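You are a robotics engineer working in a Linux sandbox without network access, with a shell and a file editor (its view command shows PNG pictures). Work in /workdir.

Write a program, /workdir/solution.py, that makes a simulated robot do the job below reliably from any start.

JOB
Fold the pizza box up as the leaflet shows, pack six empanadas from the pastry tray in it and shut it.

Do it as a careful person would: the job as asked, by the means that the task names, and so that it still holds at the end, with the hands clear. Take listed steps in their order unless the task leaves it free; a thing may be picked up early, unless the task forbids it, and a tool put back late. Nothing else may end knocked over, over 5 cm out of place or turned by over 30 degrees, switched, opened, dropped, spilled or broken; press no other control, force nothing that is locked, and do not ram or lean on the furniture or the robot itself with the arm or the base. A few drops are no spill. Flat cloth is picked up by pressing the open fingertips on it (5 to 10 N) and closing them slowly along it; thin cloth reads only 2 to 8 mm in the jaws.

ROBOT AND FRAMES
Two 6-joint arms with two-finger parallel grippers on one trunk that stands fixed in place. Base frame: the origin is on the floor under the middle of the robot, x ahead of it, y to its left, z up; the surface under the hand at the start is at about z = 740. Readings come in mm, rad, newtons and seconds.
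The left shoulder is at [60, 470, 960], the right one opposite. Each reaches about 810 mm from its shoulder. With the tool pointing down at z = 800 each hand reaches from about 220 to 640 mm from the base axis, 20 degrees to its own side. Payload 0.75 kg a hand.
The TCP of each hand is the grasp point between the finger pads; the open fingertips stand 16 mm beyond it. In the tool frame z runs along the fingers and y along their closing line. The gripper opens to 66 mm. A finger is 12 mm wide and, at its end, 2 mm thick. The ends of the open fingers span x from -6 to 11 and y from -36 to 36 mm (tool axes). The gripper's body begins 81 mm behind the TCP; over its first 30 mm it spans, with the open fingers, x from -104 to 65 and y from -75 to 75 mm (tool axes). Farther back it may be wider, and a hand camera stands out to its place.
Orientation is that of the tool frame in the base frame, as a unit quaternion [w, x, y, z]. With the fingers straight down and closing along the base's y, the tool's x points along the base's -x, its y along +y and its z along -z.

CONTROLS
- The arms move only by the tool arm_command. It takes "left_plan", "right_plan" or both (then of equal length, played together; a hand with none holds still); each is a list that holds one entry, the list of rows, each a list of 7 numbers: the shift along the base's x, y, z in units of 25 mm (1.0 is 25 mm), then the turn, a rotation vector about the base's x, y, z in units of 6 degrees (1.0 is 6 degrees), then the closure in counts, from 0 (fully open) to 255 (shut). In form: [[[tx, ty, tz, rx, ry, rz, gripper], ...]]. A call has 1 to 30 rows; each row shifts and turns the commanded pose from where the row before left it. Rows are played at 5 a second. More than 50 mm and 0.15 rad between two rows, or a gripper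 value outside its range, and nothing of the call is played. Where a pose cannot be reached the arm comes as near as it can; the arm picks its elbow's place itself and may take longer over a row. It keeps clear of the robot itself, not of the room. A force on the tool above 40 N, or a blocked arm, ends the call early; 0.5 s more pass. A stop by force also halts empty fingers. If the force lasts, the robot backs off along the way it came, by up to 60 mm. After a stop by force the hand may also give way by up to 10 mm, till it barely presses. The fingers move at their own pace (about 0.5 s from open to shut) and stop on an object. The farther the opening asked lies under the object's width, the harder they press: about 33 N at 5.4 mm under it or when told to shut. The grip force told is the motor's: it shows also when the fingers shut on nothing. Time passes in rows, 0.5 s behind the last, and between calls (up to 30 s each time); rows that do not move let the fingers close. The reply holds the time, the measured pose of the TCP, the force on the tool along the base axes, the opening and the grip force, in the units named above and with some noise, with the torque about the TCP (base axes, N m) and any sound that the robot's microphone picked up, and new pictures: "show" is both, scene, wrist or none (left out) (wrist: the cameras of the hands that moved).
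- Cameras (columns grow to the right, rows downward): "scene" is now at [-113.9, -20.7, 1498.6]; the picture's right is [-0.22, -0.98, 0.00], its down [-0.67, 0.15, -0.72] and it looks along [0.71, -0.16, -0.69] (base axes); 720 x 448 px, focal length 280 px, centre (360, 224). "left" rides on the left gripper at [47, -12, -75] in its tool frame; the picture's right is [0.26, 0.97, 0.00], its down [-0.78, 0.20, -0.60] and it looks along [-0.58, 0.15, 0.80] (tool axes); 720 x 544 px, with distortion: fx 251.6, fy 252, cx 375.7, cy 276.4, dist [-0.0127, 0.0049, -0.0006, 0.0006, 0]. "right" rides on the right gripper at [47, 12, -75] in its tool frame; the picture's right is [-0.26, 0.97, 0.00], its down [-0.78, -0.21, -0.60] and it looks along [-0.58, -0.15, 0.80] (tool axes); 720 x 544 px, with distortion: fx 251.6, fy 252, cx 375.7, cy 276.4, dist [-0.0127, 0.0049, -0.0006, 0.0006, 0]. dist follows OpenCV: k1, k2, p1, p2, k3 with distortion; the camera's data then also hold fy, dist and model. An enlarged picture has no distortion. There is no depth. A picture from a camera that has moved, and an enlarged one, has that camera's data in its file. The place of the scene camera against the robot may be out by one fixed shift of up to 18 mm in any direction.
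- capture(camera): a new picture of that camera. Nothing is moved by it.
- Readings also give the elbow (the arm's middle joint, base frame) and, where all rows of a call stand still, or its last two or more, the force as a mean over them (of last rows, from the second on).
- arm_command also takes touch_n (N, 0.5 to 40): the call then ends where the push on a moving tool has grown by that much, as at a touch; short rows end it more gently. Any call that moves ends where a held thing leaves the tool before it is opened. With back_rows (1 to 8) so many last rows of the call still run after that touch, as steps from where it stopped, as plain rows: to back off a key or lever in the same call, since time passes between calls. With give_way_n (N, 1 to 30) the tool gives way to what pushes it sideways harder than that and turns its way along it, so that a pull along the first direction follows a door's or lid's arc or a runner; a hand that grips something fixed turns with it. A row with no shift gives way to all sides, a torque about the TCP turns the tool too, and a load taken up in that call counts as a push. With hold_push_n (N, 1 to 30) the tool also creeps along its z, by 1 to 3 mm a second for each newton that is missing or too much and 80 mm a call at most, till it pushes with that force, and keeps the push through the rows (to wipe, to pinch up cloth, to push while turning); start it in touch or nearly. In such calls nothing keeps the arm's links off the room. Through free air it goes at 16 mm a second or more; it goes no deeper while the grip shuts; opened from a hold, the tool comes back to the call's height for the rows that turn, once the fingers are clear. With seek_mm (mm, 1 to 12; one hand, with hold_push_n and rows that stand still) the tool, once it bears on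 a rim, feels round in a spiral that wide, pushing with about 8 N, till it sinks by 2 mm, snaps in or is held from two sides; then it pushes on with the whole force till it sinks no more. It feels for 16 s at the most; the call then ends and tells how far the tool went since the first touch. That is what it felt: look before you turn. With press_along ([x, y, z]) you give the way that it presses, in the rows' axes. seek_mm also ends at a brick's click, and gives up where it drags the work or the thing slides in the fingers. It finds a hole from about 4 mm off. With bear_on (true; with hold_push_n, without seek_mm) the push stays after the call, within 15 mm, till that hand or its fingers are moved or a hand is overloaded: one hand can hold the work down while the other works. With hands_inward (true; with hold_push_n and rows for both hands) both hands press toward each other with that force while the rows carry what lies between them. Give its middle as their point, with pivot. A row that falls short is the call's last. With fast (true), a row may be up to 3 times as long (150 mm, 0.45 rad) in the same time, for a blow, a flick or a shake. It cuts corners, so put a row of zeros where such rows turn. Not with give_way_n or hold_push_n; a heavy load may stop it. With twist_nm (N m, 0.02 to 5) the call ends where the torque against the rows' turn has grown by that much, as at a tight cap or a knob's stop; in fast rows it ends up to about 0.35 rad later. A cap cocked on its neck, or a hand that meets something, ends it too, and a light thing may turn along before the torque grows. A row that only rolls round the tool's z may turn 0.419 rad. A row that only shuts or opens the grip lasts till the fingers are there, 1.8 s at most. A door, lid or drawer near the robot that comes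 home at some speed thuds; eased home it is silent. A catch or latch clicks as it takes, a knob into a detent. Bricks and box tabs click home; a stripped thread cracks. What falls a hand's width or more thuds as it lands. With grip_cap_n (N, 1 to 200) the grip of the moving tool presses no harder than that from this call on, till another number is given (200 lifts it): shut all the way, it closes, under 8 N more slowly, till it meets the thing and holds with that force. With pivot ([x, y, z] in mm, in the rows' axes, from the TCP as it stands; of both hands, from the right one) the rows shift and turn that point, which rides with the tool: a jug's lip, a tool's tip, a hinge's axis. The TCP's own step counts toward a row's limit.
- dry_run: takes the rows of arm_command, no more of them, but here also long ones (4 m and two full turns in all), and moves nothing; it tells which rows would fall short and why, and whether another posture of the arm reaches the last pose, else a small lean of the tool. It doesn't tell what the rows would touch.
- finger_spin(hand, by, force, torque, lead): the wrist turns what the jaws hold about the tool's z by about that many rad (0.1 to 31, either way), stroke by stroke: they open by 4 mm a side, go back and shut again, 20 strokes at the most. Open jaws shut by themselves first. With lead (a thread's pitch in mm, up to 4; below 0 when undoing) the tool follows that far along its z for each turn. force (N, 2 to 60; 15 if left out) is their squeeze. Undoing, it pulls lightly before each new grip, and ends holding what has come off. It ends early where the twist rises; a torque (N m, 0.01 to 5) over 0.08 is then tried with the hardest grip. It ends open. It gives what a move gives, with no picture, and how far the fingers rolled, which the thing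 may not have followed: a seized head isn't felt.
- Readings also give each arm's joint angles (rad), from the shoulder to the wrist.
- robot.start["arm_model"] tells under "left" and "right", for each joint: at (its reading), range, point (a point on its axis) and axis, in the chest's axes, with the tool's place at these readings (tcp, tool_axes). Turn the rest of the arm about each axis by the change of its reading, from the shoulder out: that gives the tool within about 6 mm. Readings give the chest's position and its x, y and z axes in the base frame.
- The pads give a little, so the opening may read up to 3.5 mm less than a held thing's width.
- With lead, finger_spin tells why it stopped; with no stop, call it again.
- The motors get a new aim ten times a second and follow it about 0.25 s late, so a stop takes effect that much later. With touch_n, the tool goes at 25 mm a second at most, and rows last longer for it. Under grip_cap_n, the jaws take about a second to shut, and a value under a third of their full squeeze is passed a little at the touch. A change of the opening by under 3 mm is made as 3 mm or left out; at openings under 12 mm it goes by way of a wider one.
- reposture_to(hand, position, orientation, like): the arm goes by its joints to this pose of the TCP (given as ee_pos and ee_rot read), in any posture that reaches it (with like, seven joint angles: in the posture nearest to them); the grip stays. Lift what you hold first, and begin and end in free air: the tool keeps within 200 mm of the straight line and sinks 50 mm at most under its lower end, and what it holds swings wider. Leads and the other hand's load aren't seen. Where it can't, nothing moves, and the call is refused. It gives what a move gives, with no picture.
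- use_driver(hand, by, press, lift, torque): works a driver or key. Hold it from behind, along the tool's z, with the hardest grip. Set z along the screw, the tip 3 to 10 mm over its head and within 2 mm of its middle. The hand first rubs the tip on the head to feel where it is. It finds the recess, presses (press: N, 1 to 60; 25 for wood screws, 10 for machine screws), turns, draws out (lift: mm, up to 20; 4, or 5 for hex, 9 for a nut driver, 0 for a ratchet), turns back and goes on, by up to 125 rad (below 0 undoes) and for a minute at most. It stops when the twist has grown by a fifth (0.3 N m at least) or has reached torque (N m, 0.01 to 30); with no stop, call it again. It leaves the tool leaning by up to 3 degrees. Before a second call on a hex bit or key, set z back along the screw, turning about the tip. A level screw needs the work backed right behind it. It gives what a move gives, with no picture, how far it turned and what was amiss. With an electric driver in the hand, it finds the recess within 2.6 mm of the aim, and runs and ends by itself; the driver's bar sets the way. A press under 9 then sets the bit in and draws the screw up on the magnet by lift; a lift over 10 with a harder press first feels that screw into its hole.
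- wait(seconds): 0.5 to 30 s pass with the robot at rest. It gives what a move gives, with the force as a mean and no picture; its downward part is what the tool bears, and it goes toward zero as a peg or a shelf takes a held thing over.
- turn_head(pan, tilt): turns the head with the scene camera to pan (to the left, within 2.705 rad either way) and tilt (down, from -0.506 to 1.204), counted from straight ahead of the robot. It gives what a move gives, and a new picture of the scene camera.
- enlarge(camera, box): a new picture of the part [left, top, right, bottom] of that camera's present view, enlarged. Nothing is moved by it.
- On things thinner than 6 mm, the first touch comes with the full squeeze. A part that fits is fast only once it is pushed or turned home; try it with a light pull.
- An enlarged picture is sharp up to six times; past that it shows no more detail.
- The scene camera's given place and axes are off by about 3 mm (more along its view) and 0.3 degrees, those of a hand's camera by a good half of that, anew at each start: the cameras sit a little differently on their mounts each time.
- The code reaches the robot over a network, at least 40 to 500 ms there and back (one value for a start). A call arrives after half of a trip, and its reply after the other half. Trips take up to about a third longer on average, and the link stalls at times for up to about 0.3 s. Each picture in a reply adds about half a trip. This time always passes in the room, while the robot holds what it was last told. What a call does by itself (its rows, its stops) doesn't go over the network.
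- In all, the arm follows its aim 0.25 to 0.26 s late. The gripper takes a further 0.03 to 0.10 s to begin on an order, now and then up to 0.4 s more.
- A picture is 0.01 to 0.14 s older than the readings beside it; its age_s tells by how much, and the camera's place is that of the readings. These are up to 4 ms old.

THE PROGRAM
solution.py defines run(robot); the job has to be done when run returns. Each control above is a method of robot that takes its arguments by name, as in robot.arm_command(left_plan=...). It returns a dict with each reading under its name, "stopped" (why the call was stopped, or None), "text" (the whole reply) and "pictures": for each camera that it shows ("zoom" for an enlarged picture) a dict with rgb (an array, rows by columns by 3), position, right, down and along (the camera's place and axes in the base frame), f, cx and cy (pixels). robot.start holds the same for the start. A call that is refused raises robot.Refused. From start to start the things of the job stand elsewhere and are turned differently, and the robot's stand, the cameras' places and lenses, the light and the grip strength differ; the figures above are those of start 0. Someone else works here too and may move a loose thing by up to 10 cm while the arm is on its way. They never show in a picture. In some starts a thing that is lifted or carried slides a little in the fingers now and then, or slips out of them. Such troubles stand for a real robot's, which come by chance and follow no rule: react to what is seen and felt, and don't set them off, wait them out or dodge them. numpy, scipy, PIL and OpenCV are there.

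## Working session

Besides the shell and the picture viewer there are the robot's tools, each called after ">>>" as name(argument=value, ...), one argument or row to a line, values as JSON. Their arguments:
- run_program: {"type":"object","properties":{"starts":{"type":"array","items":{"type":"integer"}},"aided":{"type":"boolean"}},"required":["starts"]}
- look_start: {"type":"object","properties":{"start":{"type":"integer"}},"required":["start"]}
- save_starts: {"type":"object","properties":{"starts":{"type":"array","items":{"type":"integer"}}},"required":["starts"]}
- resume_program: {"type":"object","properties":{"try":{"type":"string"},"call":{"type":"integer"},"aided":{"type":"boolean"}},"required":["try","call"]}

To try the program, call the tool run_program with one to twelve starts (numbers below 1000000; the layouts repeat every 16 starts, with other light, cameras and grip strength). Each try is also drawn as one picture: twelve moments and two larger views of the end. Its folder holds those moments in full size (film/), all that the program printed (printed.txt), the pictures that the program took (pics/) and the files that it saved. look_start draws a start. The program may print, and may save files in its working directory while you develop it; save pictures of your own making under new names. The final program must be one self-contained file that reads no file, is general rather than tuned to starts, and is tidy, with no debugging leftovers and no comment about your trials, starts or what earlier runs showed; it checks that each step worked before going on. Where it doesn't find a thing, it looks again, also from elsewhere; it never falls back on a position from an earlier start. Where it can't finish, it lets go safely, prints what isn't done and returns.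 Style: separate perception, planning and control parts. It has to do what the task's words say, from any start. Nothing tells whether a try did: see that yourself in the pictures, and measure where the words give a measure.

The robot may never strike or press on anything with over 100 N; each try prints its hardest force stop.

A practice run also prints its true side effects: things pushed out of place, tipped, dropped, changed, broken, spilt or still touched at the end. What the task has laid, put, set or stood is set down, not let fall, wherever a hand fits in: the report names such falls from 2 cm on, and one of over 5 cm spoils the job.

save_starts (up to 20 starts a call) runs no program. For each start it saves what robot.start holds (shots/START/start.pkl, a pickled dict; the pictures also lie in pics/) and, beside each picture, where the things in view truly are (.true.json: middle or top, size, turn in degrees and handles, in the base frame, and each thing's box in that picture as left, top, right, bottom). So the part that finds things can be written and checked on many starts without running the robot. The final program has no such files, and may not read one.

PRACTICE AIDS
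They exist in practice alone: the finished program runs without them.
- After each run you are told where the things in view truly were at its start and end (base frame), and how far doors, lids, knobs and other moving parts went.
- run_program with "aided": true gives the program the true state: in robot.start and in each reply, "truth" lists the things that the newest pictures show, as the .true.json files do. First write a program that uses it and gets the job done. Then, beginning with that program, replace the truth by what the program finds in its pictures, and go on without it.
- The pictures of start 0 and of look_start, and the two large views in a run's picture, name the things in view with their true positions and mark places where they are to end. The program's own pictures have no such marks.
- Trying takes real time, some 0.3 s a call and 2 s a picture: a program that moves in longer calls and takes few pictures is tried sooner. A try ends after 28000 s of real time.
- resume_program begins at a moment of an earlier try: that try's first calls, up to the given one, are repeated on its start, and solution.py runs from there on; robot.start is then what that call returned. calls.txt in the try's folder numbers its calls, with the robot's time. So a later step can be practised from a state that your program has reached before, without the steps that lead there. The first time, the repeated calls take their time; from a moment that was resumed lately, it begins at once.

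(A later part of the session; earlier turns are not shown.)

>>> run_program(
  starts=[89,90,91,92,93,94,95,96,97,98,99,100],
)

```text
start 89: the program ran to its end; ended at 2476 s after 1115 calls; force stops 1, the hardest at 40 N; side effects: none; picture: runs/110_start89/film.png
truly, at the start (base frame, mm): pizza box middle [373.0, -314.0, 741.0], turned 172.0 degrees; empanada middle [408.0, 30.0, 758.0], turned -97.0 degrees; pizza box inside top [373.0, -315.0, 743.0], turned 172.0 degrees; empanada middle [414.0, 146.0, 758.0], turned -91.0 degrees; empanada middle [248.0, 155.0, 758.0], turned -89.0 degrees; empanada middle [325.0, 34.0, 758.0], turned -90.0 degrees; empanada middle [331.0, 150.0, 758.0], turned -95.0 degrees; empanada middle [242.0, 39.0, 758.0], turned -96.0 degrees; pizza box front wall middle [392.0, -179.0, 741.0], turned to -0.0 degrees (shut 90.0, open 0.0); pizza box left side middle [523.0, -335.0, 741.0], turned to 0.0 degrees (shut 90.0, open 0.0); pizza box wall top middle [396.0, -151.0, 741.0], turned to -0.0 degrees (shut 90.0, open 0.0); pizza box back wall middle [354.0, -449.0, 741.0], turned to -0.0 degrees (shut 90.0, open 0.0); pizza box left front ear middle [542.0, -198.0, 741.0], turned to 0.0 degrees (shut 90.0, open 0.0); pizza box inner wall middle [400.0, -124.0, 741.0], turned to 0.0 degrees (shut 90.0, open 0.0); pizza box right side middle [224.0, -293.0, 741.0], turned to 0.0 degrees (shut 90.0, open 0.0); pastry tray middle [328.0, 92.0, 746.0], turned -93.0 degrees
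truly, at the end (base frame, mm): pizza box middle [428.0, -223.0, 741.0], turned -177.0 degrees; empanada middle [475.0, -161.0, 757.0], turned -178.0 degrees; empanada middle [372.0, -166.0, 757.0], turned -178.0 degrees
truly, parts that move: pizza box front wall turns from 90 (shut) to 0 (open) degrees: -0 at the start, -0.1 to 90.5 on the way, 89.4 at the end; pizza box left side turns from 90 (shut) to 0 (open) degrees: 0 at the start, 0 to 144.9 on the way, 89.6 at the end; pizza box wall top turns from 90 (shut) to 0 (open) degrees: -0 at the start, -0.1 to 105.3 on the way, 84 at the end; pizza box back wall turns from 90 (shut) to 0 (open) degrees: -0 at the start, -0.6 to 91.1 on the way, 87.6 at the end; pizza box left front ear turns from 90 (shut) to 0 (open) degrees: 0 at the start, -24.5 to 148.8 on the way, 89.6 at the end; pizza box inner wall turns from 90 (shut) to 0 (open) degrees: 0 at the start, -0.1 to 108.1 on the way, 95.2 at the end; pizza box right side turns from 90 (shut) to 0 (open) degrees: 0 at the start, 0 to 145.7 on the way, 89.6 at the end; pizza box lid flap turns from 90 (shut) to 0 (open) degrees: 0 at the start, 0 to 109.5 on the way, 85.7 at the end
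The box is folded, holds six empanadas and is shut.

start 90: the program ran to its end; ended at 2438 s after 1089 calls; force stops 0; side effects: none; picture: runs/110_start90/film.png
truly, at the start (base frame, mm): pizza box middle [466.0, -323.0, 741.0], turned -163.0 degrees; empanada middle [339.0, 34.0, 758.0], turned 170.0 degrees; pizza box inside top [467.0, -325.0, 743.0], turned -163.0 degrees; empanada middle [347.0, 116.0, 758.0], turned 177.0 degrees; empanada middle [471.0, 187.0, 758.0], turned 178.0 degrees; empanada middle [454.0, 22.0, 758.0], turned 176.0 degrees; empanada middle [356.0, 199.0, 758.0], turned 171.0 degrees; empanada middle [463.0, 105.0, 758.0], turned 172.0 degrees; pastry tray middle [405.0, 110.0, 746.0], turned 174.0 degrees; pizza box front wall middle [427.0, -193.0, 741.0], turned to -0.0 degrees (shut 90.0, open 0.0); pizza box wall top middle [419.0, -166.0, 741.0], turned to -0.0 degrees (shut 90.0, open 0.0); pizza box inner wall middle [411.0, -140.0, 741.0], turned to 0.0 degrees (shut 90.0, open 0.0); pizza box right front ear middle [282.0, -235.0, 741.0], turned to 0.0 degrees (shut 90.0, open 0.0); pizza box right side middle [321.0, -367.0, 741.0], turned to 0.0 degrees (shut 90.0, open 0.0); pizza box left front ear middle [571.0, -148.0, 741.0], turned to 0.0 degrees (shut 90.0, open 0.0); pizza box left side middle [611.0, -280.0, 741.0], turned to 0.0 degrees (shut 90.0, open 0.0)
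truly, at the end (base frame, mm): pizza box middle [411.0, -218.0, 741.0], turned 179.0 degrees; empanada middle [465.0, -159.0, 757.0], turned -180.0 degrees; empanada middle [359.0, -156.0, 757.0], turned 179.0 degrees
truly, parts that move: pizza box front wall turns from 90 (shut) to 0 (open) degrees: -0 at the start, -0.1 to 91.3 on the way, 89.5 at the end; pizza box wall top turns from 90 (shut) to 0 (open) degrees: -0 at the start, -0 to 109.2 on the way, 84.1 at the end; pizza box inner wall turns from 90 (shut) to 0 (open) degrees: 0 at the start, -1.3 to 109 on the way, 95 at the end; pizza box right front ear turns from 90 (shut) to 0 (open) degrees: 0 at the start, -25 to 148.5 on the way, 89.6 at the end; pizza box right side turns from 90 (shut) to 0 (open) degrees: 0 at the start, 0 to 145.1 on the way, 90.8 at the end; pizza box left front ear turns from 90 (shut) to 0 (open) degrees: 0 at the start, -25.8 to 148.7 on the way, 89.6 at the end; pizza box left side turns from 90 (shut) to 0 (open) degrees: 0 at the start, 0 to 146.6 on the way, 91 at the end; pizza box right lid wing turns from 90 (shut) to 0 (open) degrees: 0 at the start, 0 to 161.8 on the way, 96.8 at the end
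The box is folded, holds six empanadas and is shut.

start 91: the program ran to its end; ended at 2364 s after 1165 calls; force stops 1, the hardest at 40 N; side effects: none; picture: runs/110_start91/film.png
truly, at the start (base frame, mm): pizza box middle [485.0, -329.0, 741.0], turned 177.0 degrees; empanada middle [588.0, 171.0, 758.0], turned -89.0 degrees; pizza box inside top [484.0, -331.0, 743.0], turned 177.0 degrees; empanada middle [422.0, 175.0, 758.0], turned -87.0 degrees; empanada middle [505.0, 173.0, 758.0], turned -93.0 degrees; empanada middle [502.0, 57.0, 758.0], turned -88.0 degrees; empanada middle [419.0, 59.0, 758.0], turned -94.0 degrees; empanada middle [585.0, 56.0, 758.0], turned -95.0 degrees; pizza box right front ear middle [342.0, -183.0, 741.0], turned to 0.0 degrees (shut 90.0, open 0.0); pizza box inner wall middle [496.0, -138.0, 741.0], turned to 0.0 degrees (shut 90.0, open 0.0); pizza box wall top middle [494.0, -166.0, 741.0], turned to -0.0 degrees (shut 90.0, open 0.0); pastry tray middle [504.0, 115.0, 746.0], turned -91.0 degrees; pizza box front wall middle [493.0, -193.0, 741.0], turned to -0.0 degrees (shut 90.0, open 0.0); pizza box right side middle [334.0, -321.0, 741.0], turned to 0.0 degrees (shut 90.0, open 0.0); pizza box left front ear middle [643.0, -201.0, 741.0], turned to 0.0 degrees (shut 90.0, open 0.0)
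truly, at the end (base frame, mm): pizza box middle [408.0, -200.0, 741.0], turned 179.0 degrees; empanada middle [462.0, -144.0, 757.0], turned -3.0 degrees; empanada middle [362.0, -141.0, 757.0], turned 0.0 degrees
truly, parts that move: pizza box right front ear turns from 90 (shut) to 0 (open) degrees: 0 at the start, -29.7 to 148 on the way, 89.6 at the end; pizza box inner wall turns from 90 (shut) to 0 (open) degrees: 0 at the start, -1.1 to 106.6 on the way, 94.3 at the end; pizza box wall top turns from 90 (shut) to 0 (open) degrees: -0 at the start, -0 to 108.5 on the way, 84.8 at the end; pizza box front wall turns from 90 (shut) to 0 (open) degrees: -0 at the start, -0.1 to 91.3 on the way, 89.4 at the end; pizza box right side turns from 90 (shut) to 0 (open) degrees: 0 at the start, 0 to 147.1 on the way, 90.8 at the end; pizza box left front ear turns from 90 (shut) to 0 (open) degrees: 0 at the start, -13.4 to 148.9 on the way, 89.6 at the end; pizza box lid turns from 90 (shut) to 0 (open) degrees: 0 at the start, -2.9 to 94.1 on the way, 94.1 at the end; pizza box back wall turns from 90 (shut) to 0 (open) degrees: -0 at the start, -0.2 to 91.2 on the way, 87.6 at the end
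The box is folded, holds six empanadas and is shut.

start 92: the program ran to its end; ended at 2504 s after 1146 calls; force stops 1, the hardest at 42 N; side effects: none; picture: runs/110_start92/film.png
truly, at the start (base frame, mm): pizza box middle [320.0, -305.0, 741.0], turned -171.0 degrees; empanada middle [403.0, 53.0, 758.0], turned -94.0 degrees; pizza box inside top [320.0, -307.0, 743.0], turned -171.0 degrees; empanada middle [320.0, 170.0, 758.0], turned -92.0 degrees; empanada middle [237.0, 54.0, 758.0], turned -93.0 degrees; empanada middle [320.0, 54.0, 758.0], turned -87.0 degrees; empanada middle [237.0, 170.0, 758.0], turned -86.0 degrees; empanada middle [403.0, 169.0, 758.0], turned -88.0 degrees; pizza box front wall middle [298.0, -171.0, 741.0], turned to -0.0 degrees (shut 90.0, open 0.0); pizza box wall top middle [293.0, -143.0, 741.0], turned to -0.0 degrees (shut 90.0, open 0.0); pizza box left front ear middle [446.0, -145.0, 741.0], turned to 0.0 degrees (shut 90.0, open 0.0); pizza box left side middle [469.0, -280.0, 741.0], turned to 0.0 degrees (shut 90.0, open 0.0); pizza box inner wall middle [289.0, -116.0, 741.0], turned to 0.0 degrees (shut 90.0, open 0.0); pastry tray middle [321.0, 112.0, 746.0], turned -90.0 degrees; pizza box right side middle [171.0, -330.0, 741.0], turned to 0.0 degrees (shut 90.0, open 0.0); pizza box back wall middle [342.0, -440.0, 741.0], turned to -0.0 degrees (shut 90.0, open 0.0)
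truly, at the end (base frame, mm): pizza box middle [417.0, -209.0, 741.0], turned 179.0 degrees; empanada middle [468.0, -151.0, 757.0], turned 178.0 degrees; empanada middle [365.0, -147.0, 757.0], turned 179.0 degrees
truly, parts that move: pizza box front wall turns from 90 (shut) to 0 (open) degrees: -0 at the start, -0.1 to 91.2 on the way, 89.5 at the end; pizza box wall top turns from 90 (shut) to 0 (open) degrees: -0 at the start, -0 to 108.8 on the way, 83.4 at the end; pizza box left front ear turns from 90 (shut) to 0 (open) degrees: 0 at the start, -20.3 to 147.8 on the way, 89.6 at the end; pizza box left side turns from 90 (shut) to 0 (open) degrees: 0 at the start, 0 to 143.4 on the way, 90.3 at the end; pizza box inner wall turns from 90 (shut) to 0 (open) degrees: 0 at the start, -1 to 109.1 on the way, 95.7 at the end; pizza box right side turns from 90 (shut) to 0 (open) degrees: 0 at the start, 0 to 145.1 on the way, 90.9 at the end; pizza box back wall turns from 90 (shut) to 0 (open) degrees: -0 at the start, -0.2 to 91.3 on the way, 87.6 at the end; pizza box lid flap turns from 90 (shut) to 0 (open) degrees: 0 at the start, 0 to 109.1 on the way, 85.6 at the end
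The box is folded, holds six empanadas and is shut.

start 93: the program ran to its end; ended at 2234 s after 1058 calls; force stops 1, the hardest at 41 N; side effects: none; picture: runs/110_start93/film.png
truly, at the start (base frame, mm): pizza box middle [311.0, -311.0, 741.0], turned -176.0 degrees; empanada middle [258.0, 29.0, 758.0], turned -90.0 degrees; pizza box inside top [311.0, -313.0, 743.0], turned -176.0 degrees; empanada middle [423.0, 37.0, 758.0], turned -91.0 degrees; empanada middle [341.0, 33.0, 758.0], turned -84.0 degrees; empanada middle [335.0, 149.0, 758.0], turned -89.0 degrees; empanada middle [418.0, 153.0, 758.0], turned -85.0 degrees; empanada middle [252.0, 145.0, 758.0], turned -83.0 degrees; pastry tray middle [338.0, 91.0, 746.0], turned -87.0 degrees; pizza box left side middle [462.0, -301.0, 741.0], turned to 0.0 degrees (shut 90.0, open 0.0); pizza box left front ear middle [452.0, -164.0, 741.0], turned to 0.0 degrees (shut 90.0, open 0.0); pizza box front wall middle [302.0, -175.0, 741.0], turned to -0.0 degrees (shut 90.0, open 0.0); pizza box wall top middle [300.0, -148.0, 741.0], turned to -0.0 degrees (shut 90.0, open 0.0); pizza box leaflet middle [670.0, -225.0, 873.0], turned -94.0 degrees; pizza box inner wall middle [298.0, -120.0, 741.0], turned to 0.0 degrees (shut 90.0, open 0.0); pizza box left back ear middle [471.0, -436.0, 741.0], turned to 0.0 degrees (shut 90.0, open 0.0)
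truly, at the end (base frame, mm): pizza box middle [417.0, -208.0, 741.0], turned 179.0 degrees; empanada middle [473.0, -151.0, 757.0], turned 0.0 degrees; empanada middle [363.0, -147.0, 757.0], turned 178.0 degrees
truly, parts that move: pizza box left side turns from 90 (shut) to 0 (open) degrees: 0 at the start, 0 to 145 on the way, 90.5 at the end; pizza box left front ear turns from 90 (shut) to 0 (open) degrees: 0 at the start, -24.7 to 148.6 on the way, 89.6 at the end; pizza box front wall turns from 90 (shut) to 0 (open) degrees: -0 at the start, -0.1 to 90.9 on the way, 89.5 at the end; pizza box wall top turns from 90 (shut) to 0 (open) degrees: -0 at the start, -0 to 108.2 on the way, 82.5 at the end; pizza box inner wall turns from 90 (shut) to 0 (open) degrees: 0 at the start, -1 to 109.2 on the way, 96.5 at the end; pizza box left back ear turns from 90 (shut) to 0 (open) degrees: 0 at the start, -24.7 to 155.3 on the way, 100.4 at the end; pizza box lid flap turns from 90 (shut) to 0 (open) degrees: 0 at the start, 0 to 109.5 on the way, 85.6 at the end; pizza box lid turns from 90 (shut) to 0 (open) degrees: 0 at the start, -2.8 to 94.2 on the way, 94.2 at the end
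The box is folded, holds six empanadas and is shut.

start 94: the program ran to its end; ended at 2536 s after 1195 calls; force stops 0; side effects: none; picture: runs/110_start94/film.png
truly, at the start (base frame, mm): pizza box middle [383.0, -276.0, 741.0], turned 173.0 degrees; empanada middle [395.0, 81.0, 758.0], turned -105.0 degrees; pizza box inside top [383.0, -278.0, 743.0], turned 173.0 degrees; empanada middle [255.0, 228.0, 758.0], turned -97.0 degrees; empanada middle [337.0, 211.0, 758.0], turned -103.0 degrees; empanada middle [232.0, 114.0, 758.0], turned -104.0 degrees; empanada middle [314.0, 98.0, 758.0], turned -98.0 degrees; empanada middle [418.0, 195.0, 758.0], turned -99.0 degrees; pizza box front wall middle [399.0, -141.0, 741.0], turned to -0.0 degrees (shut 90.0, open 0.0); pizza box wall top middle [402.0, -113.0, 741.0], turned to -0.0 degrees (shut 90.0, open 0.0); pizza box inner wall middle [406.0, -86.0, 741.0], turned to 0.0 degrees (shut 90.0, open 0.0); pastry tray middle [326.0, 154.0, 746.0], turned -101.0 degrees; pizza box right front ear middle [249.0, -122.0, 741.0], turned to 0.0 degrees (shut 90.0, open 0.0); pizza box right side middle [233.0, -259.0, 741.0], turned to 0.0 degrees (shut 90.0, open 0.0); pizza box left front ear middle [549.0, -157.0, 741.0], turned to 0.0 degrees (shut 90.0, open 0.0); pizza box left side middle [534.0, -294.0, 741.0], turned to 0.0 degrees (shut 90.0, open 0.0)
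truly, at the end (base frame, mm): pizza box middle [422.0, -209.0, 741.0], turned -175.0 degrees; empanada middle [464.0, -147.0, 757.0], turned -172.0 degrees; empanada middle [361.0, -154.0, 757.0], turned -174.0 degrees
truly, parts that move: pizza box front wall turns from 90 (shut) to 0 (open) degrees: -0 at the start, -0.1 to 90.7 on the way, 89.5 at the end; pizza box wall top turns from 90 (shut) to 0 (open) degrees: -0 at the start, -0 to 97.4 on the way, 81.2 at the end; pizza box inner wall turns from 90 (shut) to 0 (open) degrees: 0 at the start, -1.1 to 109.3 on the way, 97.9 at the end; pizza box right front ear turns from 90 (shut) to 0 (open) degrees: 0 at the start, -20.1 to 148.8 on the way, 89.6 at the end; pizza box right side turns from 90 (shut) to 0 (open) degrees: 0 at the start, 0 to 143.3 on the way, 88.7 at the end; pizza box left front ear turns from 90 (shut) to 0 (open) degrees: 0 at the start, -16.8 to 149.5 on the way, 89.6 at the end; pizza box left side turns from 90 (shut) to 0 (open) degrees: 0 at the start, 0 to 142.1 on the way, 88.7 at the end; pizza box lid flap turns from 90 (shut) to 0 (open) degrees: 0 at the start, 0 to 108.7 on the way, 85.8 at the end
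The box is folded, holds six empanadas and is shut.

start 95: the program ran to its end; ended at 1136 s after 453 calls; force stops 2, the hardest at 40 N; side effects: none; picture: runs/110_start95/film.png
truly, at the start (base frame, mm): pizza box middle [368.0, -260.0, 741.0], turned 168.0 degrees; empanada middle [444.0, 197.0, 758.0], turned -95.0 degrees; pizza box inside top [368.0, -261.0, 743.0], turned 168.0 degrees; empanada middle [347.0, 92.0, 758.0], turned -94.0 degrees; empanada middle [361.0, 207.0, 758.0], turned -99.0 degrees; empanada middle [279.0, 218.0, 758.0], turned -93.0 degrees; empanada middle [429.0, 82.0, 758.0], turned -101.0 degrees; empanada middle [264.0, 103.0, 758.0], turned -100.0 degrees; pastry tray middle [354.0, 150.0, 746.0], turned -97.0 degrees; pizza box front wall middle [397.0, -126.0, 741.0], turned to -0.0 degrees (shut 90.0, open 0.0); pizza box wall top middle [402.0, -99.0, 741.0], turned to -0.0 degrees (shut 90.0, open 0.0); pizza box inner wall middle [408.0, -72.0, 741.0], turned to 0.0 degrees (shut 90.0, open 0.0); pizza box right front ear middle [249.0, -93.0, 741.0], turned to 0.0 degrees (shut 90.0, open 0.0); pizza box right side middle [220.0, -228.0, 741.0], turned to 0.0 degrees (shut 90.0, open 0.0); pizza box left front ear middle [544.0, -157.0, 741.0], turned to 0.0 degrees (shut 90.0, open 0.0); pizza box left side middle [516.0, -291.0, 741.0], turned to 0.0 degrees (shut 90.0, open 0.0)
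truly, at the end (base frame, mm): pizza box middle [391.0, -277.0, 742.0], turned -179.0 degrees; empanada middle [444.0, 197.0, 758.0], turned -95.0 degrees; pizza box inside top [391.0, -279.0, 743.0], turned -179.0 degrees; empanada middle [347.0, 92.0, 758.0], turned -94.0 degrees; empanada middle [361.0, 207.0, 758.0], turned -99.0 degrees; empanada middle [279.0, 218.0, 758.0], turned -93.0 degrees; empanada middle [429.0, 82.0, 758.0], turned -101.0 degrees; empanada middle [264.0, 103.0, 758.0], turned -100.0 degrees; pizza box lid flap middle [396.0, -671.0, 742.0], turned to 0.0 degrees (shut 90.0, open 0.0); pizza box right lid wing middle [253.0, -549.0, 742.0], turned to 0.1 degrees (shut 90.0, open 0.0); pizza box lid middle [394.0, -544.0, 741.0], turned to 0.0 degrees (shut 90.0, open 0.0); pizza box right back ear middle [291.0, -386.0, 769.0], turned to 90.2 degrees (shut 90.0, open 0.0); pizza box left lid wing middle [536.0, -546.0, 742.0], turned to 0.0 degrees (shut 90.0, open 0.0); pizza box back wall middle [393.0, -413.0, 742.0], turned to -0.0 degrees (shut 90.0, open 0.0)
truly, parts that move: pizza box front wall turns from 90 (shut) to 0 (open) degrees: -0 at the start, -0.1 to 91.2 on the way, 52.1 at the end; pizza box wall top turns from 90 (shut) to 0 (open) degrees: -0 at the start, -0.1 to 104.9 on the way, 56.4 at the end; pizza box inner wall turns from 90 (shut) to 0 (open) degrees: 0 at the start, -1.1 to 31.1 on the way, 14.8 at the end; pizza box right front ear turns from 90 (shut) to 0 (open) degrees: 0 at the start, -24.9 to 148.2 on the way, 87.3 at the end; pizza box right side turns from 90 (shut) to 0 (open) degrees: 0 at the start, 0 to 144.9 on the way, 84.4 at the end; pizza box left front ear turns from 90 (shut) to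 0 (open) degrees: 0 at the start, -24 to 148.6 on the way, 87.5 at the end; pizza box left side turns from 90 (shut) to 0 (open) degrees: 0 at the start, 0 to 144.7 on the way, 83.3 at the end; pizza box left lid wing turns from 90 (shut) to 0 (open) degrees: 0 at the start, 0 to 0 on the way, 0 at the end
Stopped, as the box cannot be made out. Not done: folding the front wall up and over and locking its tabs; folding the flap and raising the back wall; folding the wings in; packing six empanadas; shutting the lid

start 96: the program ran to its end; ended at 2841 s after 1250 calls; force stops 0; side effects: none; picture: runs/110_start96/film.png
truly, at the start (base frame, mm): pizza box middle [445.0, -273.0, 741.0], turned -159.0 degrees; empanada middle [450.0, 221.0, 758.0], turned -95.0 degrees; pizza box inside top [445.0, -274.0, 743.0], turned -159.0 degrees; empanada middle [360.0, 110.0, 758.0], turned -96.0 degrees; empanada middle [443.0, 105.0, 758.0], turned -90.0 degrees; empanada middle [367.0, 226.0, 758.0], turned -89.0 degrees; empanada middle [526.0, 100.0, 758.0], turned -97.0 degrees; empanada middle [533.0, 216.0, 758.0], turned -91.0 degrees; pizza box inner wall middle [375.0, -95.0, 741.0], turned to 0.0 degrees (shut 90.0, open 0.0); pizza box wall top middle [385.0, -120.0, 741.0], turned to -0.0 degrees (shut 90.0, open 0.0); pizza box front wall middle [395.0, -146.0, 741.0], turned to -0.0 degrees (shut 90.0, open 0.0); pastry tray middle [447.0, 163.0, 746.0], turned -93.0 degrees; pizza box right front ear middle [254.0, -200.0, 741.0], turned to 0.0 degrees (shut 90.0, open 0.0); pizza box left front ear middle [535.0, -90.0, 741.0], turned to 0.0 degrees (shut 90.0, open 0.0); pizza box right side middle [304.0, -328.0,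 741.0], turned to 0.0 degrees (shut 90.0, open 0.0); pizza box left side middle [586.0, -218.0, 741.0], turned to 0.0 degrees (shut 90.0, open 0.0)
truly, at the end (base frame, mm): pizza box middle [427.0, -210.0, 741.0], turned 179.0 degrees; empanada middle [482.0, -152.0, 757.0], turned -2.0 degrees; empanada middle [377.0, -151.0, 757.0], turned -2.0 degrees
truly, parts that move: pizza box inner wall turns from 90 (shut) to 0 (open) degrees: 0 at the start, -0.9 to 109.4 on the way, 97.1 at the end; pizza box wall top turns from 90 (shut) to 0 (open) degrees: -0 at the start, -0 to 97.6 on the way, 82 at the end; pizza box front wall turns from 90 (shut) to 0 (open) degrees: -0 at the start, -0.1 to 90.7 on the way, 89.5 at the end; pizza box right front ear turns from 90 (shut) to 0 (open) degrees: 0 at the start, -22.5 to 148.3 on the way, 89.6 at the end; pizza box left front ear turns from 90 (shut) to 0 (open) degrees: 0 at the start, -15.7 to 149.1 on the way, 89.6 at the end; pizza box right side turns from 90 (shut) to 0 (open) degrees: 0 at the start, 0 to 144 on the way, 89.4 at the end; pizza box left side turns from 90 (shut) to 0 (open) degrees: 0 at the start, 0 to 141.7 on the way, 88.8 at the end; pizza box lid turns from 90 (shut) to 0 (open) degrees: 0 at the start, -2.8 to 94 on the way, 94 at the end
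The box is folded, holds six empanadas and is shut.

start 97: the program ran to its end; ended at 2430 s after 1141 calls; force stops 0; side effects: none; picture: runs/110_start97/film.png
truly, at the start (base frame, mm): pizza box middle [456.0, -303.0, 741.0], turned -180.0 degrees; empanada middle [372.0, 192.0, 758.0], turned 6.0 degrees; pizza box inside top [456.0, -304.0, 743.0], turned -180.0 degrees; empanada middle [377.0, 109.0, 758.0], turned 2.0 degrees; empanada middle [498.0, 33.0, 758.0], turned 1.0 degrees; empanada middle [488.0, 199.0, 758.0], turned 0.0 degrees; empanada middle [493.0, 116.0, 758.0], turned 7.0 degrees; empanada middle [382.0, 26.0, 758.0], turned 8.0 degrees; pastry tray middle [435.0, 113.0, 746.0], turned 4.0 degrees; pizza box right front ear middle [304.0, -165.0, 741.0], turned to 0.0 degrees (shut 90.0, open 0.0); pizza box wall top middle [455.0, -139.0, 741.0], turned to -0.0 degrees (shut 90.0, open 0.0); pizza box front wall middle [455.0, -166.0, 741.0], turned to -0.0 degrees (shut 90.0, open 0.0); pizza box inner wall middle [455.0, -111.0, 741.0], turned to 0.0 degrees (shut 90.0, open 0.0); pizza box right side middle [304.0, -303.0, 741.0], turned to 0.0 degrees (shut 90.0, open 0.0); pizza box left front ear middle [606.0, -165.0, 741.0], turned to 0.0 degrees (shut 90.0, open 0.0); pizza box right back ear middle [305.0, -439.0, 741.0], turned to 0.0 degrees (shut 90.0, open 0.0)
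truly, at the end (base frame, mm): pizza box middle [412.0, -210.0, 741.0], turned -180.0 degrees; empanada middle [460.0, -153.0, 757.0], turned 3.0 degrees; empanada middle [356.0, -153.0, 757.0], turned 3.0 degrees
truly, parts that move: pizza box right front ear turns from 90 (shut) to 0 (open) degrees: 0 at the start, -25.9 to 148.7 on the way, 89.6 at the end; pizza box wall top turns from 90 (shut) to 0 (open) degrees: -0 at the start, -0 to 109.7 on the way, 83.4 at the end; pizza box front wall turns from 90 (shut) to 0 (open) degrees: -0 at the start, -0.9 to 91.4 on the way, 89.5 at the end; pizza box inner wall turns from 90 (shut) to 0 (open) degrees: 0 at the start, -1.3 to 109.2 on the way, 95.7 at the end; pizza box right side turns from 90 (shut) to 0 (open) degrees: 0 at the start, 0 to 145.4 on the way, 90.8 at the end; pizza box left front ear turns from 90 (shut) to 0 (open) degrees: 0 at the start, -20 to 148.5 on the way, 89.6 at the end; pizza box right back ear turns from 90 (shut) to 0 (open) degrees: 0 at the start, -25.9 to 154.2 on the way, 100.2 at the end; pizza box lid turns from 90 (shut) to 0 (open) degrees: 0 at the start, -3 to 94.2 on the way, 94.2 at the end
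The box is folded, holds six empanadas and is shut.

start 98: the program ran to its end; ended at 2639 s after 1091 calls; force stops 0; side effects: none; picture: runs/110_start98/film.png
truly, at the start (base frame, mm): pizza box middle [302.0, -255.0, 741.0], turned -176.0 degrees; empanada middle [484.0, 204.0, 758.0], turned 76.0 degrees; pizza box inside top [302.0, -256.0, 743.0], turned -176.0 degrees; empanada middle [298.0, 124.0, 758.0], turned 81.0 degrees; empanada middle [380.0, 107.0, 758.0], turned 77.0 degrees; empanada middle [461.0, 91.0, 758.0], turned 83.0 degrees; empanada middle [321.0, 237.0, 758.0], turned 75.0 degrees; empanada middle [403.0, 221.0, 758.0], turned 82.0 degrees; pastry tray middle [391.0, 164.0, 746.0], turned 79.0 degrees; pizza box inner wall middle [288.0, -64.0, 741.0], turned to 0.0 degrees (shut 90.0, open 0.0); pizza box wall top middle [290.0, -91.0, 741.0], turned to -0.0 degrees (shut 90.0, open 0.0); pizza box front wall middle [292.0, -119.0, 741.0], turned to -0.0 degrees (shut 90.0, open 0.0); pizza box left front ear middle [442.0, -106.0, 741.0], turned to 0.0 degrees (shut 90.0, open 0.0); pizza box right side middle [151.0, -266.0, 741.0], turned to 0.0 degrees (shut 90.0, open 0.0); pizza box left side middle [452.0, -243.0, 741.0], turned to 0.0 degrees (shut 90.0, open 0.0)
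truly, at the end (base frame, mm): pizza box middle [412.0, -207.0, 741.0], turned -175.0 degrees; empanada middle [458.0, -149.0, 757.0], turned 5.0 degrees; empanada middle [353.0, -155.0, 757.0], turned 6.0 degrees
truly, parts that move: pizza box inner wall turns from 90 (shut) to 0 (open) degrees: 0 at the start, -1.1 to 109.3 on the way, 97 at the end; pizza box wall top turns from 90 (shut) to 0 (open) degrees: -0 at the start, -0 to 110.4 on the way, 82.1 at the end; pizza box front wall turns from 90 (shut) to 0 (open) degrees: -0 at the start, -0.1 to 90.6 on the way, 89.5 at the end; pizza box left front ear turns from 90 (shut) to 0 (open) degrees: 0 at the start, -22.6 to 148.5 on the way, 89.6 at the end; pizza box right side turns from 90 (shut) to 0 (open) degrees: 0 at the start, 0 to 145.9 on the way, 88.8 at the end; pizza box left side turns from 90 (shut) to 0 (open) degrees: 0 at the start, 0 to 144.2 on the way, 88.8 at the end; pizza box left lid wing turns from 90 (shut) to 0 (open) degrees: 0 at the start, 0 to 162.7 on the way, 97.4 at the end; pizza box left back ear turns from 90 (shut) to 0 (open) degrees: 0 at the start, -22.5 to 156.1 on the way, 100.8 at the end
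The box is folded, holds six empanadas and is shut.

start 99: the program ran to its end; ended at 2494 s after 1145 calls; force stops 0; side effects: none; picture: runs/110_start99/film.png
truly, at the start (base frame, mm): pizza box middle [447.0, -328.0, 741.0], turned -178.0 degrees; empanada middle [448.0, 59.0, 758.0], turned -75.0 degrees; pizza box inside top [447.0, -330.0, 743.0], turned -178.0 degrees; empanada middle [367.0, 42.0, 758.0], turned -81.0 degrees; empanada middle [529.0, 76.0, 758.0], turned -82.0 degrees; empanada middle [506.0, 189.0, 758.0], turned -76.0 degrees; empanada middle [343.0, 155.0, 758.0], turned -74.0 degrees; empanada middle [424.0, 172.0, 758.0], turned -80.0 degrees; pastry tray middle [437.0, 115.0, 746.0], turned -78.0 degrees; pizza box right front ear middle [291.0, -197.0, 741.0], turned to 0.0 degrees (shut 90.0, open 0.0); pizza box inner wall middle [439.0, -137.0, 741.0], turned to 0.0 degrees (shut 90.0, open 0.0); pizza box wall top middle [440.0, -164.0, 741.0], turned to -0.0 degrees (shut 90.0, open 0.0); pizza box front wall middle [442.0, -192.0, 741.0], turned to -0.0 degrees (shut 90.0, open 0.0); pizza box right side middle [296.0, -334.0, 741.0], turned to 0.0 degrees (shut 90.0, open 0.0); pizza box left front ear middle [592.0, -184.0, 741.0], turned to 0.0 degrees (shut 90.0, open 0.0); pizza box right back ear middle [302.0, -470.0, 741.0], turned to 0.0 degrees (shut 90.0, open 0.0)
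truly, at the end (base frame, mm): pizza box middle [413.0, -191.0, 741.0], turned 179.0 degrees; empanada middle [466.0, -132.0, 757.0], turned 178.0 degrees; empanada middle [360.0, -129.0, 757.0], turned 179.0 degrees
truly, parts that move: pizza box right front ear turns from 90 (shut) to 0 (open) degrees: 0 at the start, -27.5 to 149.3 on the way, 89.6 at the end; pizza box inner wall turns from 90 (shut) to 0 (open) degrees: 0 at the start, -0.1 to 108.9 on the way, 97.7 at the end; pizza box wall top turns from 90 (shut) to 0 (open) degrees: -0 at the start, -0 to 103 on the way, 81.4 at the end; pizza box front wall turns from 90 (shut) to 0 (open) degrees: -0 at the start, -0.1 to 91.1 on the way, 89.5 at the end; pizza box right side turns from 90 (shut) to 0 (open) degrees: 0 at the start, 0 to 145.9 on the way, 90.8 at the end; pizza box left front ear turns from 90 (shut) to 0 (open) degrees: 0 at the start, -16.4 to 148.5 on the way, 89.6 at the end; pizza box right back ear turns from 90 (shut) to 0 (open) degrees: 0 at the start, -27.4 to 154.4 on the way, 91.3 at the end; pizza box lid turns from 90 (shut) to 0 (open) degrees: 0 at the start, -2.8 to 94 on the way, 94 at the end
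The box is folded, holds six empanadas and is shut.

start 100: the program ran to its end; ended at 812 s after 367 calls; force stops 0; side effects: none; picture: runs/110_start100/film.png
truly, at the start (base frame, mm): pizza box middle [472.0, -325.0, 741.0], turned -169.0 degrees; empanada middle [582.0, 160.0, 758.0], turned -93.0 degrees; pizza box inside top [473.0, -327.0, 743.0], turned -169.0 degrees; empanada middle [500.0, 168.0, 758.0], turned -97.0 degrees; empanada middle [406.0, 60.0, 758.0], turned -98.0 degrees; empanada middle [489.0, 52.0, 758.0], turned -92.0 degrees; empanada middle [571.0, 44.0, 758.0], turned -99.0 degrees; empanada middle [417.0, 175.0, 758.0], turned -91.0 degrees; pizza box front wall middle [446.0, -192.0, 741.0], turned to -0.0 degrees (shut 90.0, open 0.0); pizza box wall top middle [440.0, -164.0, 741.0], turned to -0.0 degrees (shut 90.0, open 0.0); pizza box right front ear middle [297.0, -220.0, 741.0], turned to 0.0 degrees (shut 90.0, open 0.0); pizza box inner wall middle [435.0, -138.0, 741.0], turned to 0.0 degrees (shut 90.0, open 0.0); pizza box right side middle [324.0, -355.0, 741.0], turned to 0.0 degrees (shut 90.0, open 0.0); pizza box left front ear middle [594.0, -161.0, 741.0], turned to 0.0 degrees (shut 90.0, open 0.0); pizza box left side middle [621.0, -296.0, 741.0], turned to 0.0 degrees (shut 90.0, open 0.0); pizza box back wall middle [499.0, -459.0, 741.0], turned to -0.0 degrees (shut 90.0, open 0.0)
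truly, at the end (base frame, mm): pizza box middle [396.0, -264.0, 741.0], turned 179.0 degrees; pizza box inside top [396.0, -266.0, 743.0], turned 179.0 degrees; empanada middle [406.0, 60.0, 758.0], turned -98.0 degrees; empanada middle [489.0, 52.0, 758.0], turned -92.0 degrees; empanada middle [417.0, 175.0, 758.0], turned -91.0 degrees; pizza box inner wall middle [398.0, -91.0, 769.0], turned to 1.3 degrees (shut 90.0, open 0.0); pizza box wall top middle [398.0, -102.0, 745.0], turned to 64.0 degrees (shut 90.0, open 0.0); pizza box front wall middle [398.0, -128.0, 742.0], turned to 0.0 degrees (shut 90.0, open 0.0); pizza box right front ear middle [298.0, -153.0, 768.0], turned to 86.6 degrees (shut 90.0, open 0.0); pastry tray middle [495.0, 110.0, 746.0], turned -95.0 degrees; pizza box left front ear middle [498.0, -156.0, 770.0], turned to 86.9 degrees (shut 90.0, open 0.0); pizza box lid flap middle [391.0, -658.0, 742.0], turned to 0.0 degrees (shut 90.0, open 0.0); pizza box right side middle [268.0, -263.0, 766.0], turned to 85.8 degrees (shut 90.0, open 0.0); pizza box right lid wing middle [251.0, -533.0, 742.0], turned to 0.0 degrees (shut 90.0, open 0.0); pizza box left side middle [526.0, -266.0, 766.0], turned to 82.4 degrees (shut 90.0, open 0.0); pizza box lid middle [392.0, -532.0, 742.0], turned to -0.0 degrees (shut 90.0, open 0.0)
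truly, parts that move: pizza box front wall turns from 90 (shut) to 0 (open) degrees: -0 at the start, -0.1 to 0.5 on the way, 0 at the end; pizza box wall top turns from 90 (shut) to 0 (open) degrees: -0 at the start, -0 to 109.1 on the way, 64 at the end; pizza box right front ear turns from 90 (shut) to 0 (open) degrees: 0 at the start, -24.9 to 148.3 on the way, 86.6 at the end; pizza box inner wall turns from 90 (shut) to 0 (open) degrees: 0 at the start, -1.1 to 14.6 on the way, 1.3 at the end; pizza box right side turns from 90 (shut) to 0 (open) degrees: 0 at the start, 0 to 145 on the way, 85.8 at the end; pizza box left front ear turns from 90 (shut) to 0 (open) degrees: 0 at the start, -17.2 to 148.7 on the way, 86.9 at the end; pizza box left side turns from 90 (shut) to 0 (open) degrees: 0 at the start, 0 to 142.2 on the way, 82.4 at the end; pizza box back wall turns from 90 (shut) to 0 (open) degrees: -0 at the start, -0.1 to 0.4 on the way, 0 at the end
Stopped, as the left hand's camera does not make out the box. Not done: creasing the front wall's top; folding the front wall up and over and locking its tabs; folding the flap and raising the back wall; folding the wings in; packing six empanadas; shutting the lid
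```

```bash
cd /workdir; ls runs/110_start100; tail -70 runs/110_start100/calls.txt | cut -c1-170; ls runs/110_start100/pics | tail -70 | grep png | tr '\n' ' '
```

```text
calls.txt
film
film.png
pics
printed.txt
solution.py
298 668.0 s arm_command
299 668.1 s enlarge
300 668.3 s capture
301 670.9 s arm_command
302 672.5 s arm_command
303 674.5 s arm_command
304 676.6 s arm_command
305 679.8 s arm_command
306 695.4 s wait
307 698.4 s arm_command
308 700.0 s arm_command
309 701.2 s arm_command
310 701.3 s enlarge
311 701.5 s capture
312 708.1 s arm_command
313 708.3 s enlarge
314 710.7 s arm_command
315 712.1 s arm_command
316 716.3 s arm_command
317 716.4 s enlarge
318 718.5 s arm_command
319 719.5 s arm_command
320 726.2 s arm_command
321 727.0 s arm_command
322 733.6 s arm_command
323 740.2 s arm_command
324 741.5 s arm_command
325 741.6 s capture
326 741.8 s enlarge
327 744.4 s arm_command
328 744.4 s capture
329 744.6 s enlarge
330 751.5 s arm_command
331 752.7 s arm_command
332 752.9 s capture
333 753.0 s enlarge
334 759.8 s arm_command
335 759.9 s capture
336 760.1 s enlarge
337 763.9 s arm_command
338 764.0 s capture
339 764.2 s enlarge
340 768.6 s arm_command
341 768.7 s capture
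342 768.9 s enlarge
343 771.9 s arm_command
344 772.0 s capture
345 772.2 s enlarge
346 780.5 s arm_command
347 780.5 s capture
348 780.7 s enlarge
349 783.5 s arm_command
350 783.6 s capture
351 783.8 s enlarge
352 790.6 s arm_command
353 792.0 s arm_command
354 792.1 s capture
355 792.3 s enlarge
356 799.1 s arm_command
357 799.2 s capture
358 799.4 s enlarge
359 803.2 s arm_command
360 803.3 s capture
361 803.5 s enlarge
362 807.8 s arm_command
363 807.9 s capture
364 808.1 s enlarge
365 811.2 s arm_command
366 811.3 s capture
367 811.5 s enlarge
333_right.png 344_zoom.png 345_right.png 356_zoom.png 357_right.png 359_zoom.png 364_zoom.png 372_left.png 373_zoom.png 375_left.png 376_zoom.png 380_left.png 381_zoom.png 383_left.png 384_zoom.png 386_left.png 387_zoom.png 389_left.png 390_zoom.png 392_left.png 393_zoom.png 395_left.png 396_zoom.png 398_left.png 399_zoom.png 403_left.png 404_zoom.png 406_left.png 407_zoom.png 409_left.png 410_zoom.png 412_left.png 413_zoom.png 415_left.png 416_zoom.png 
```

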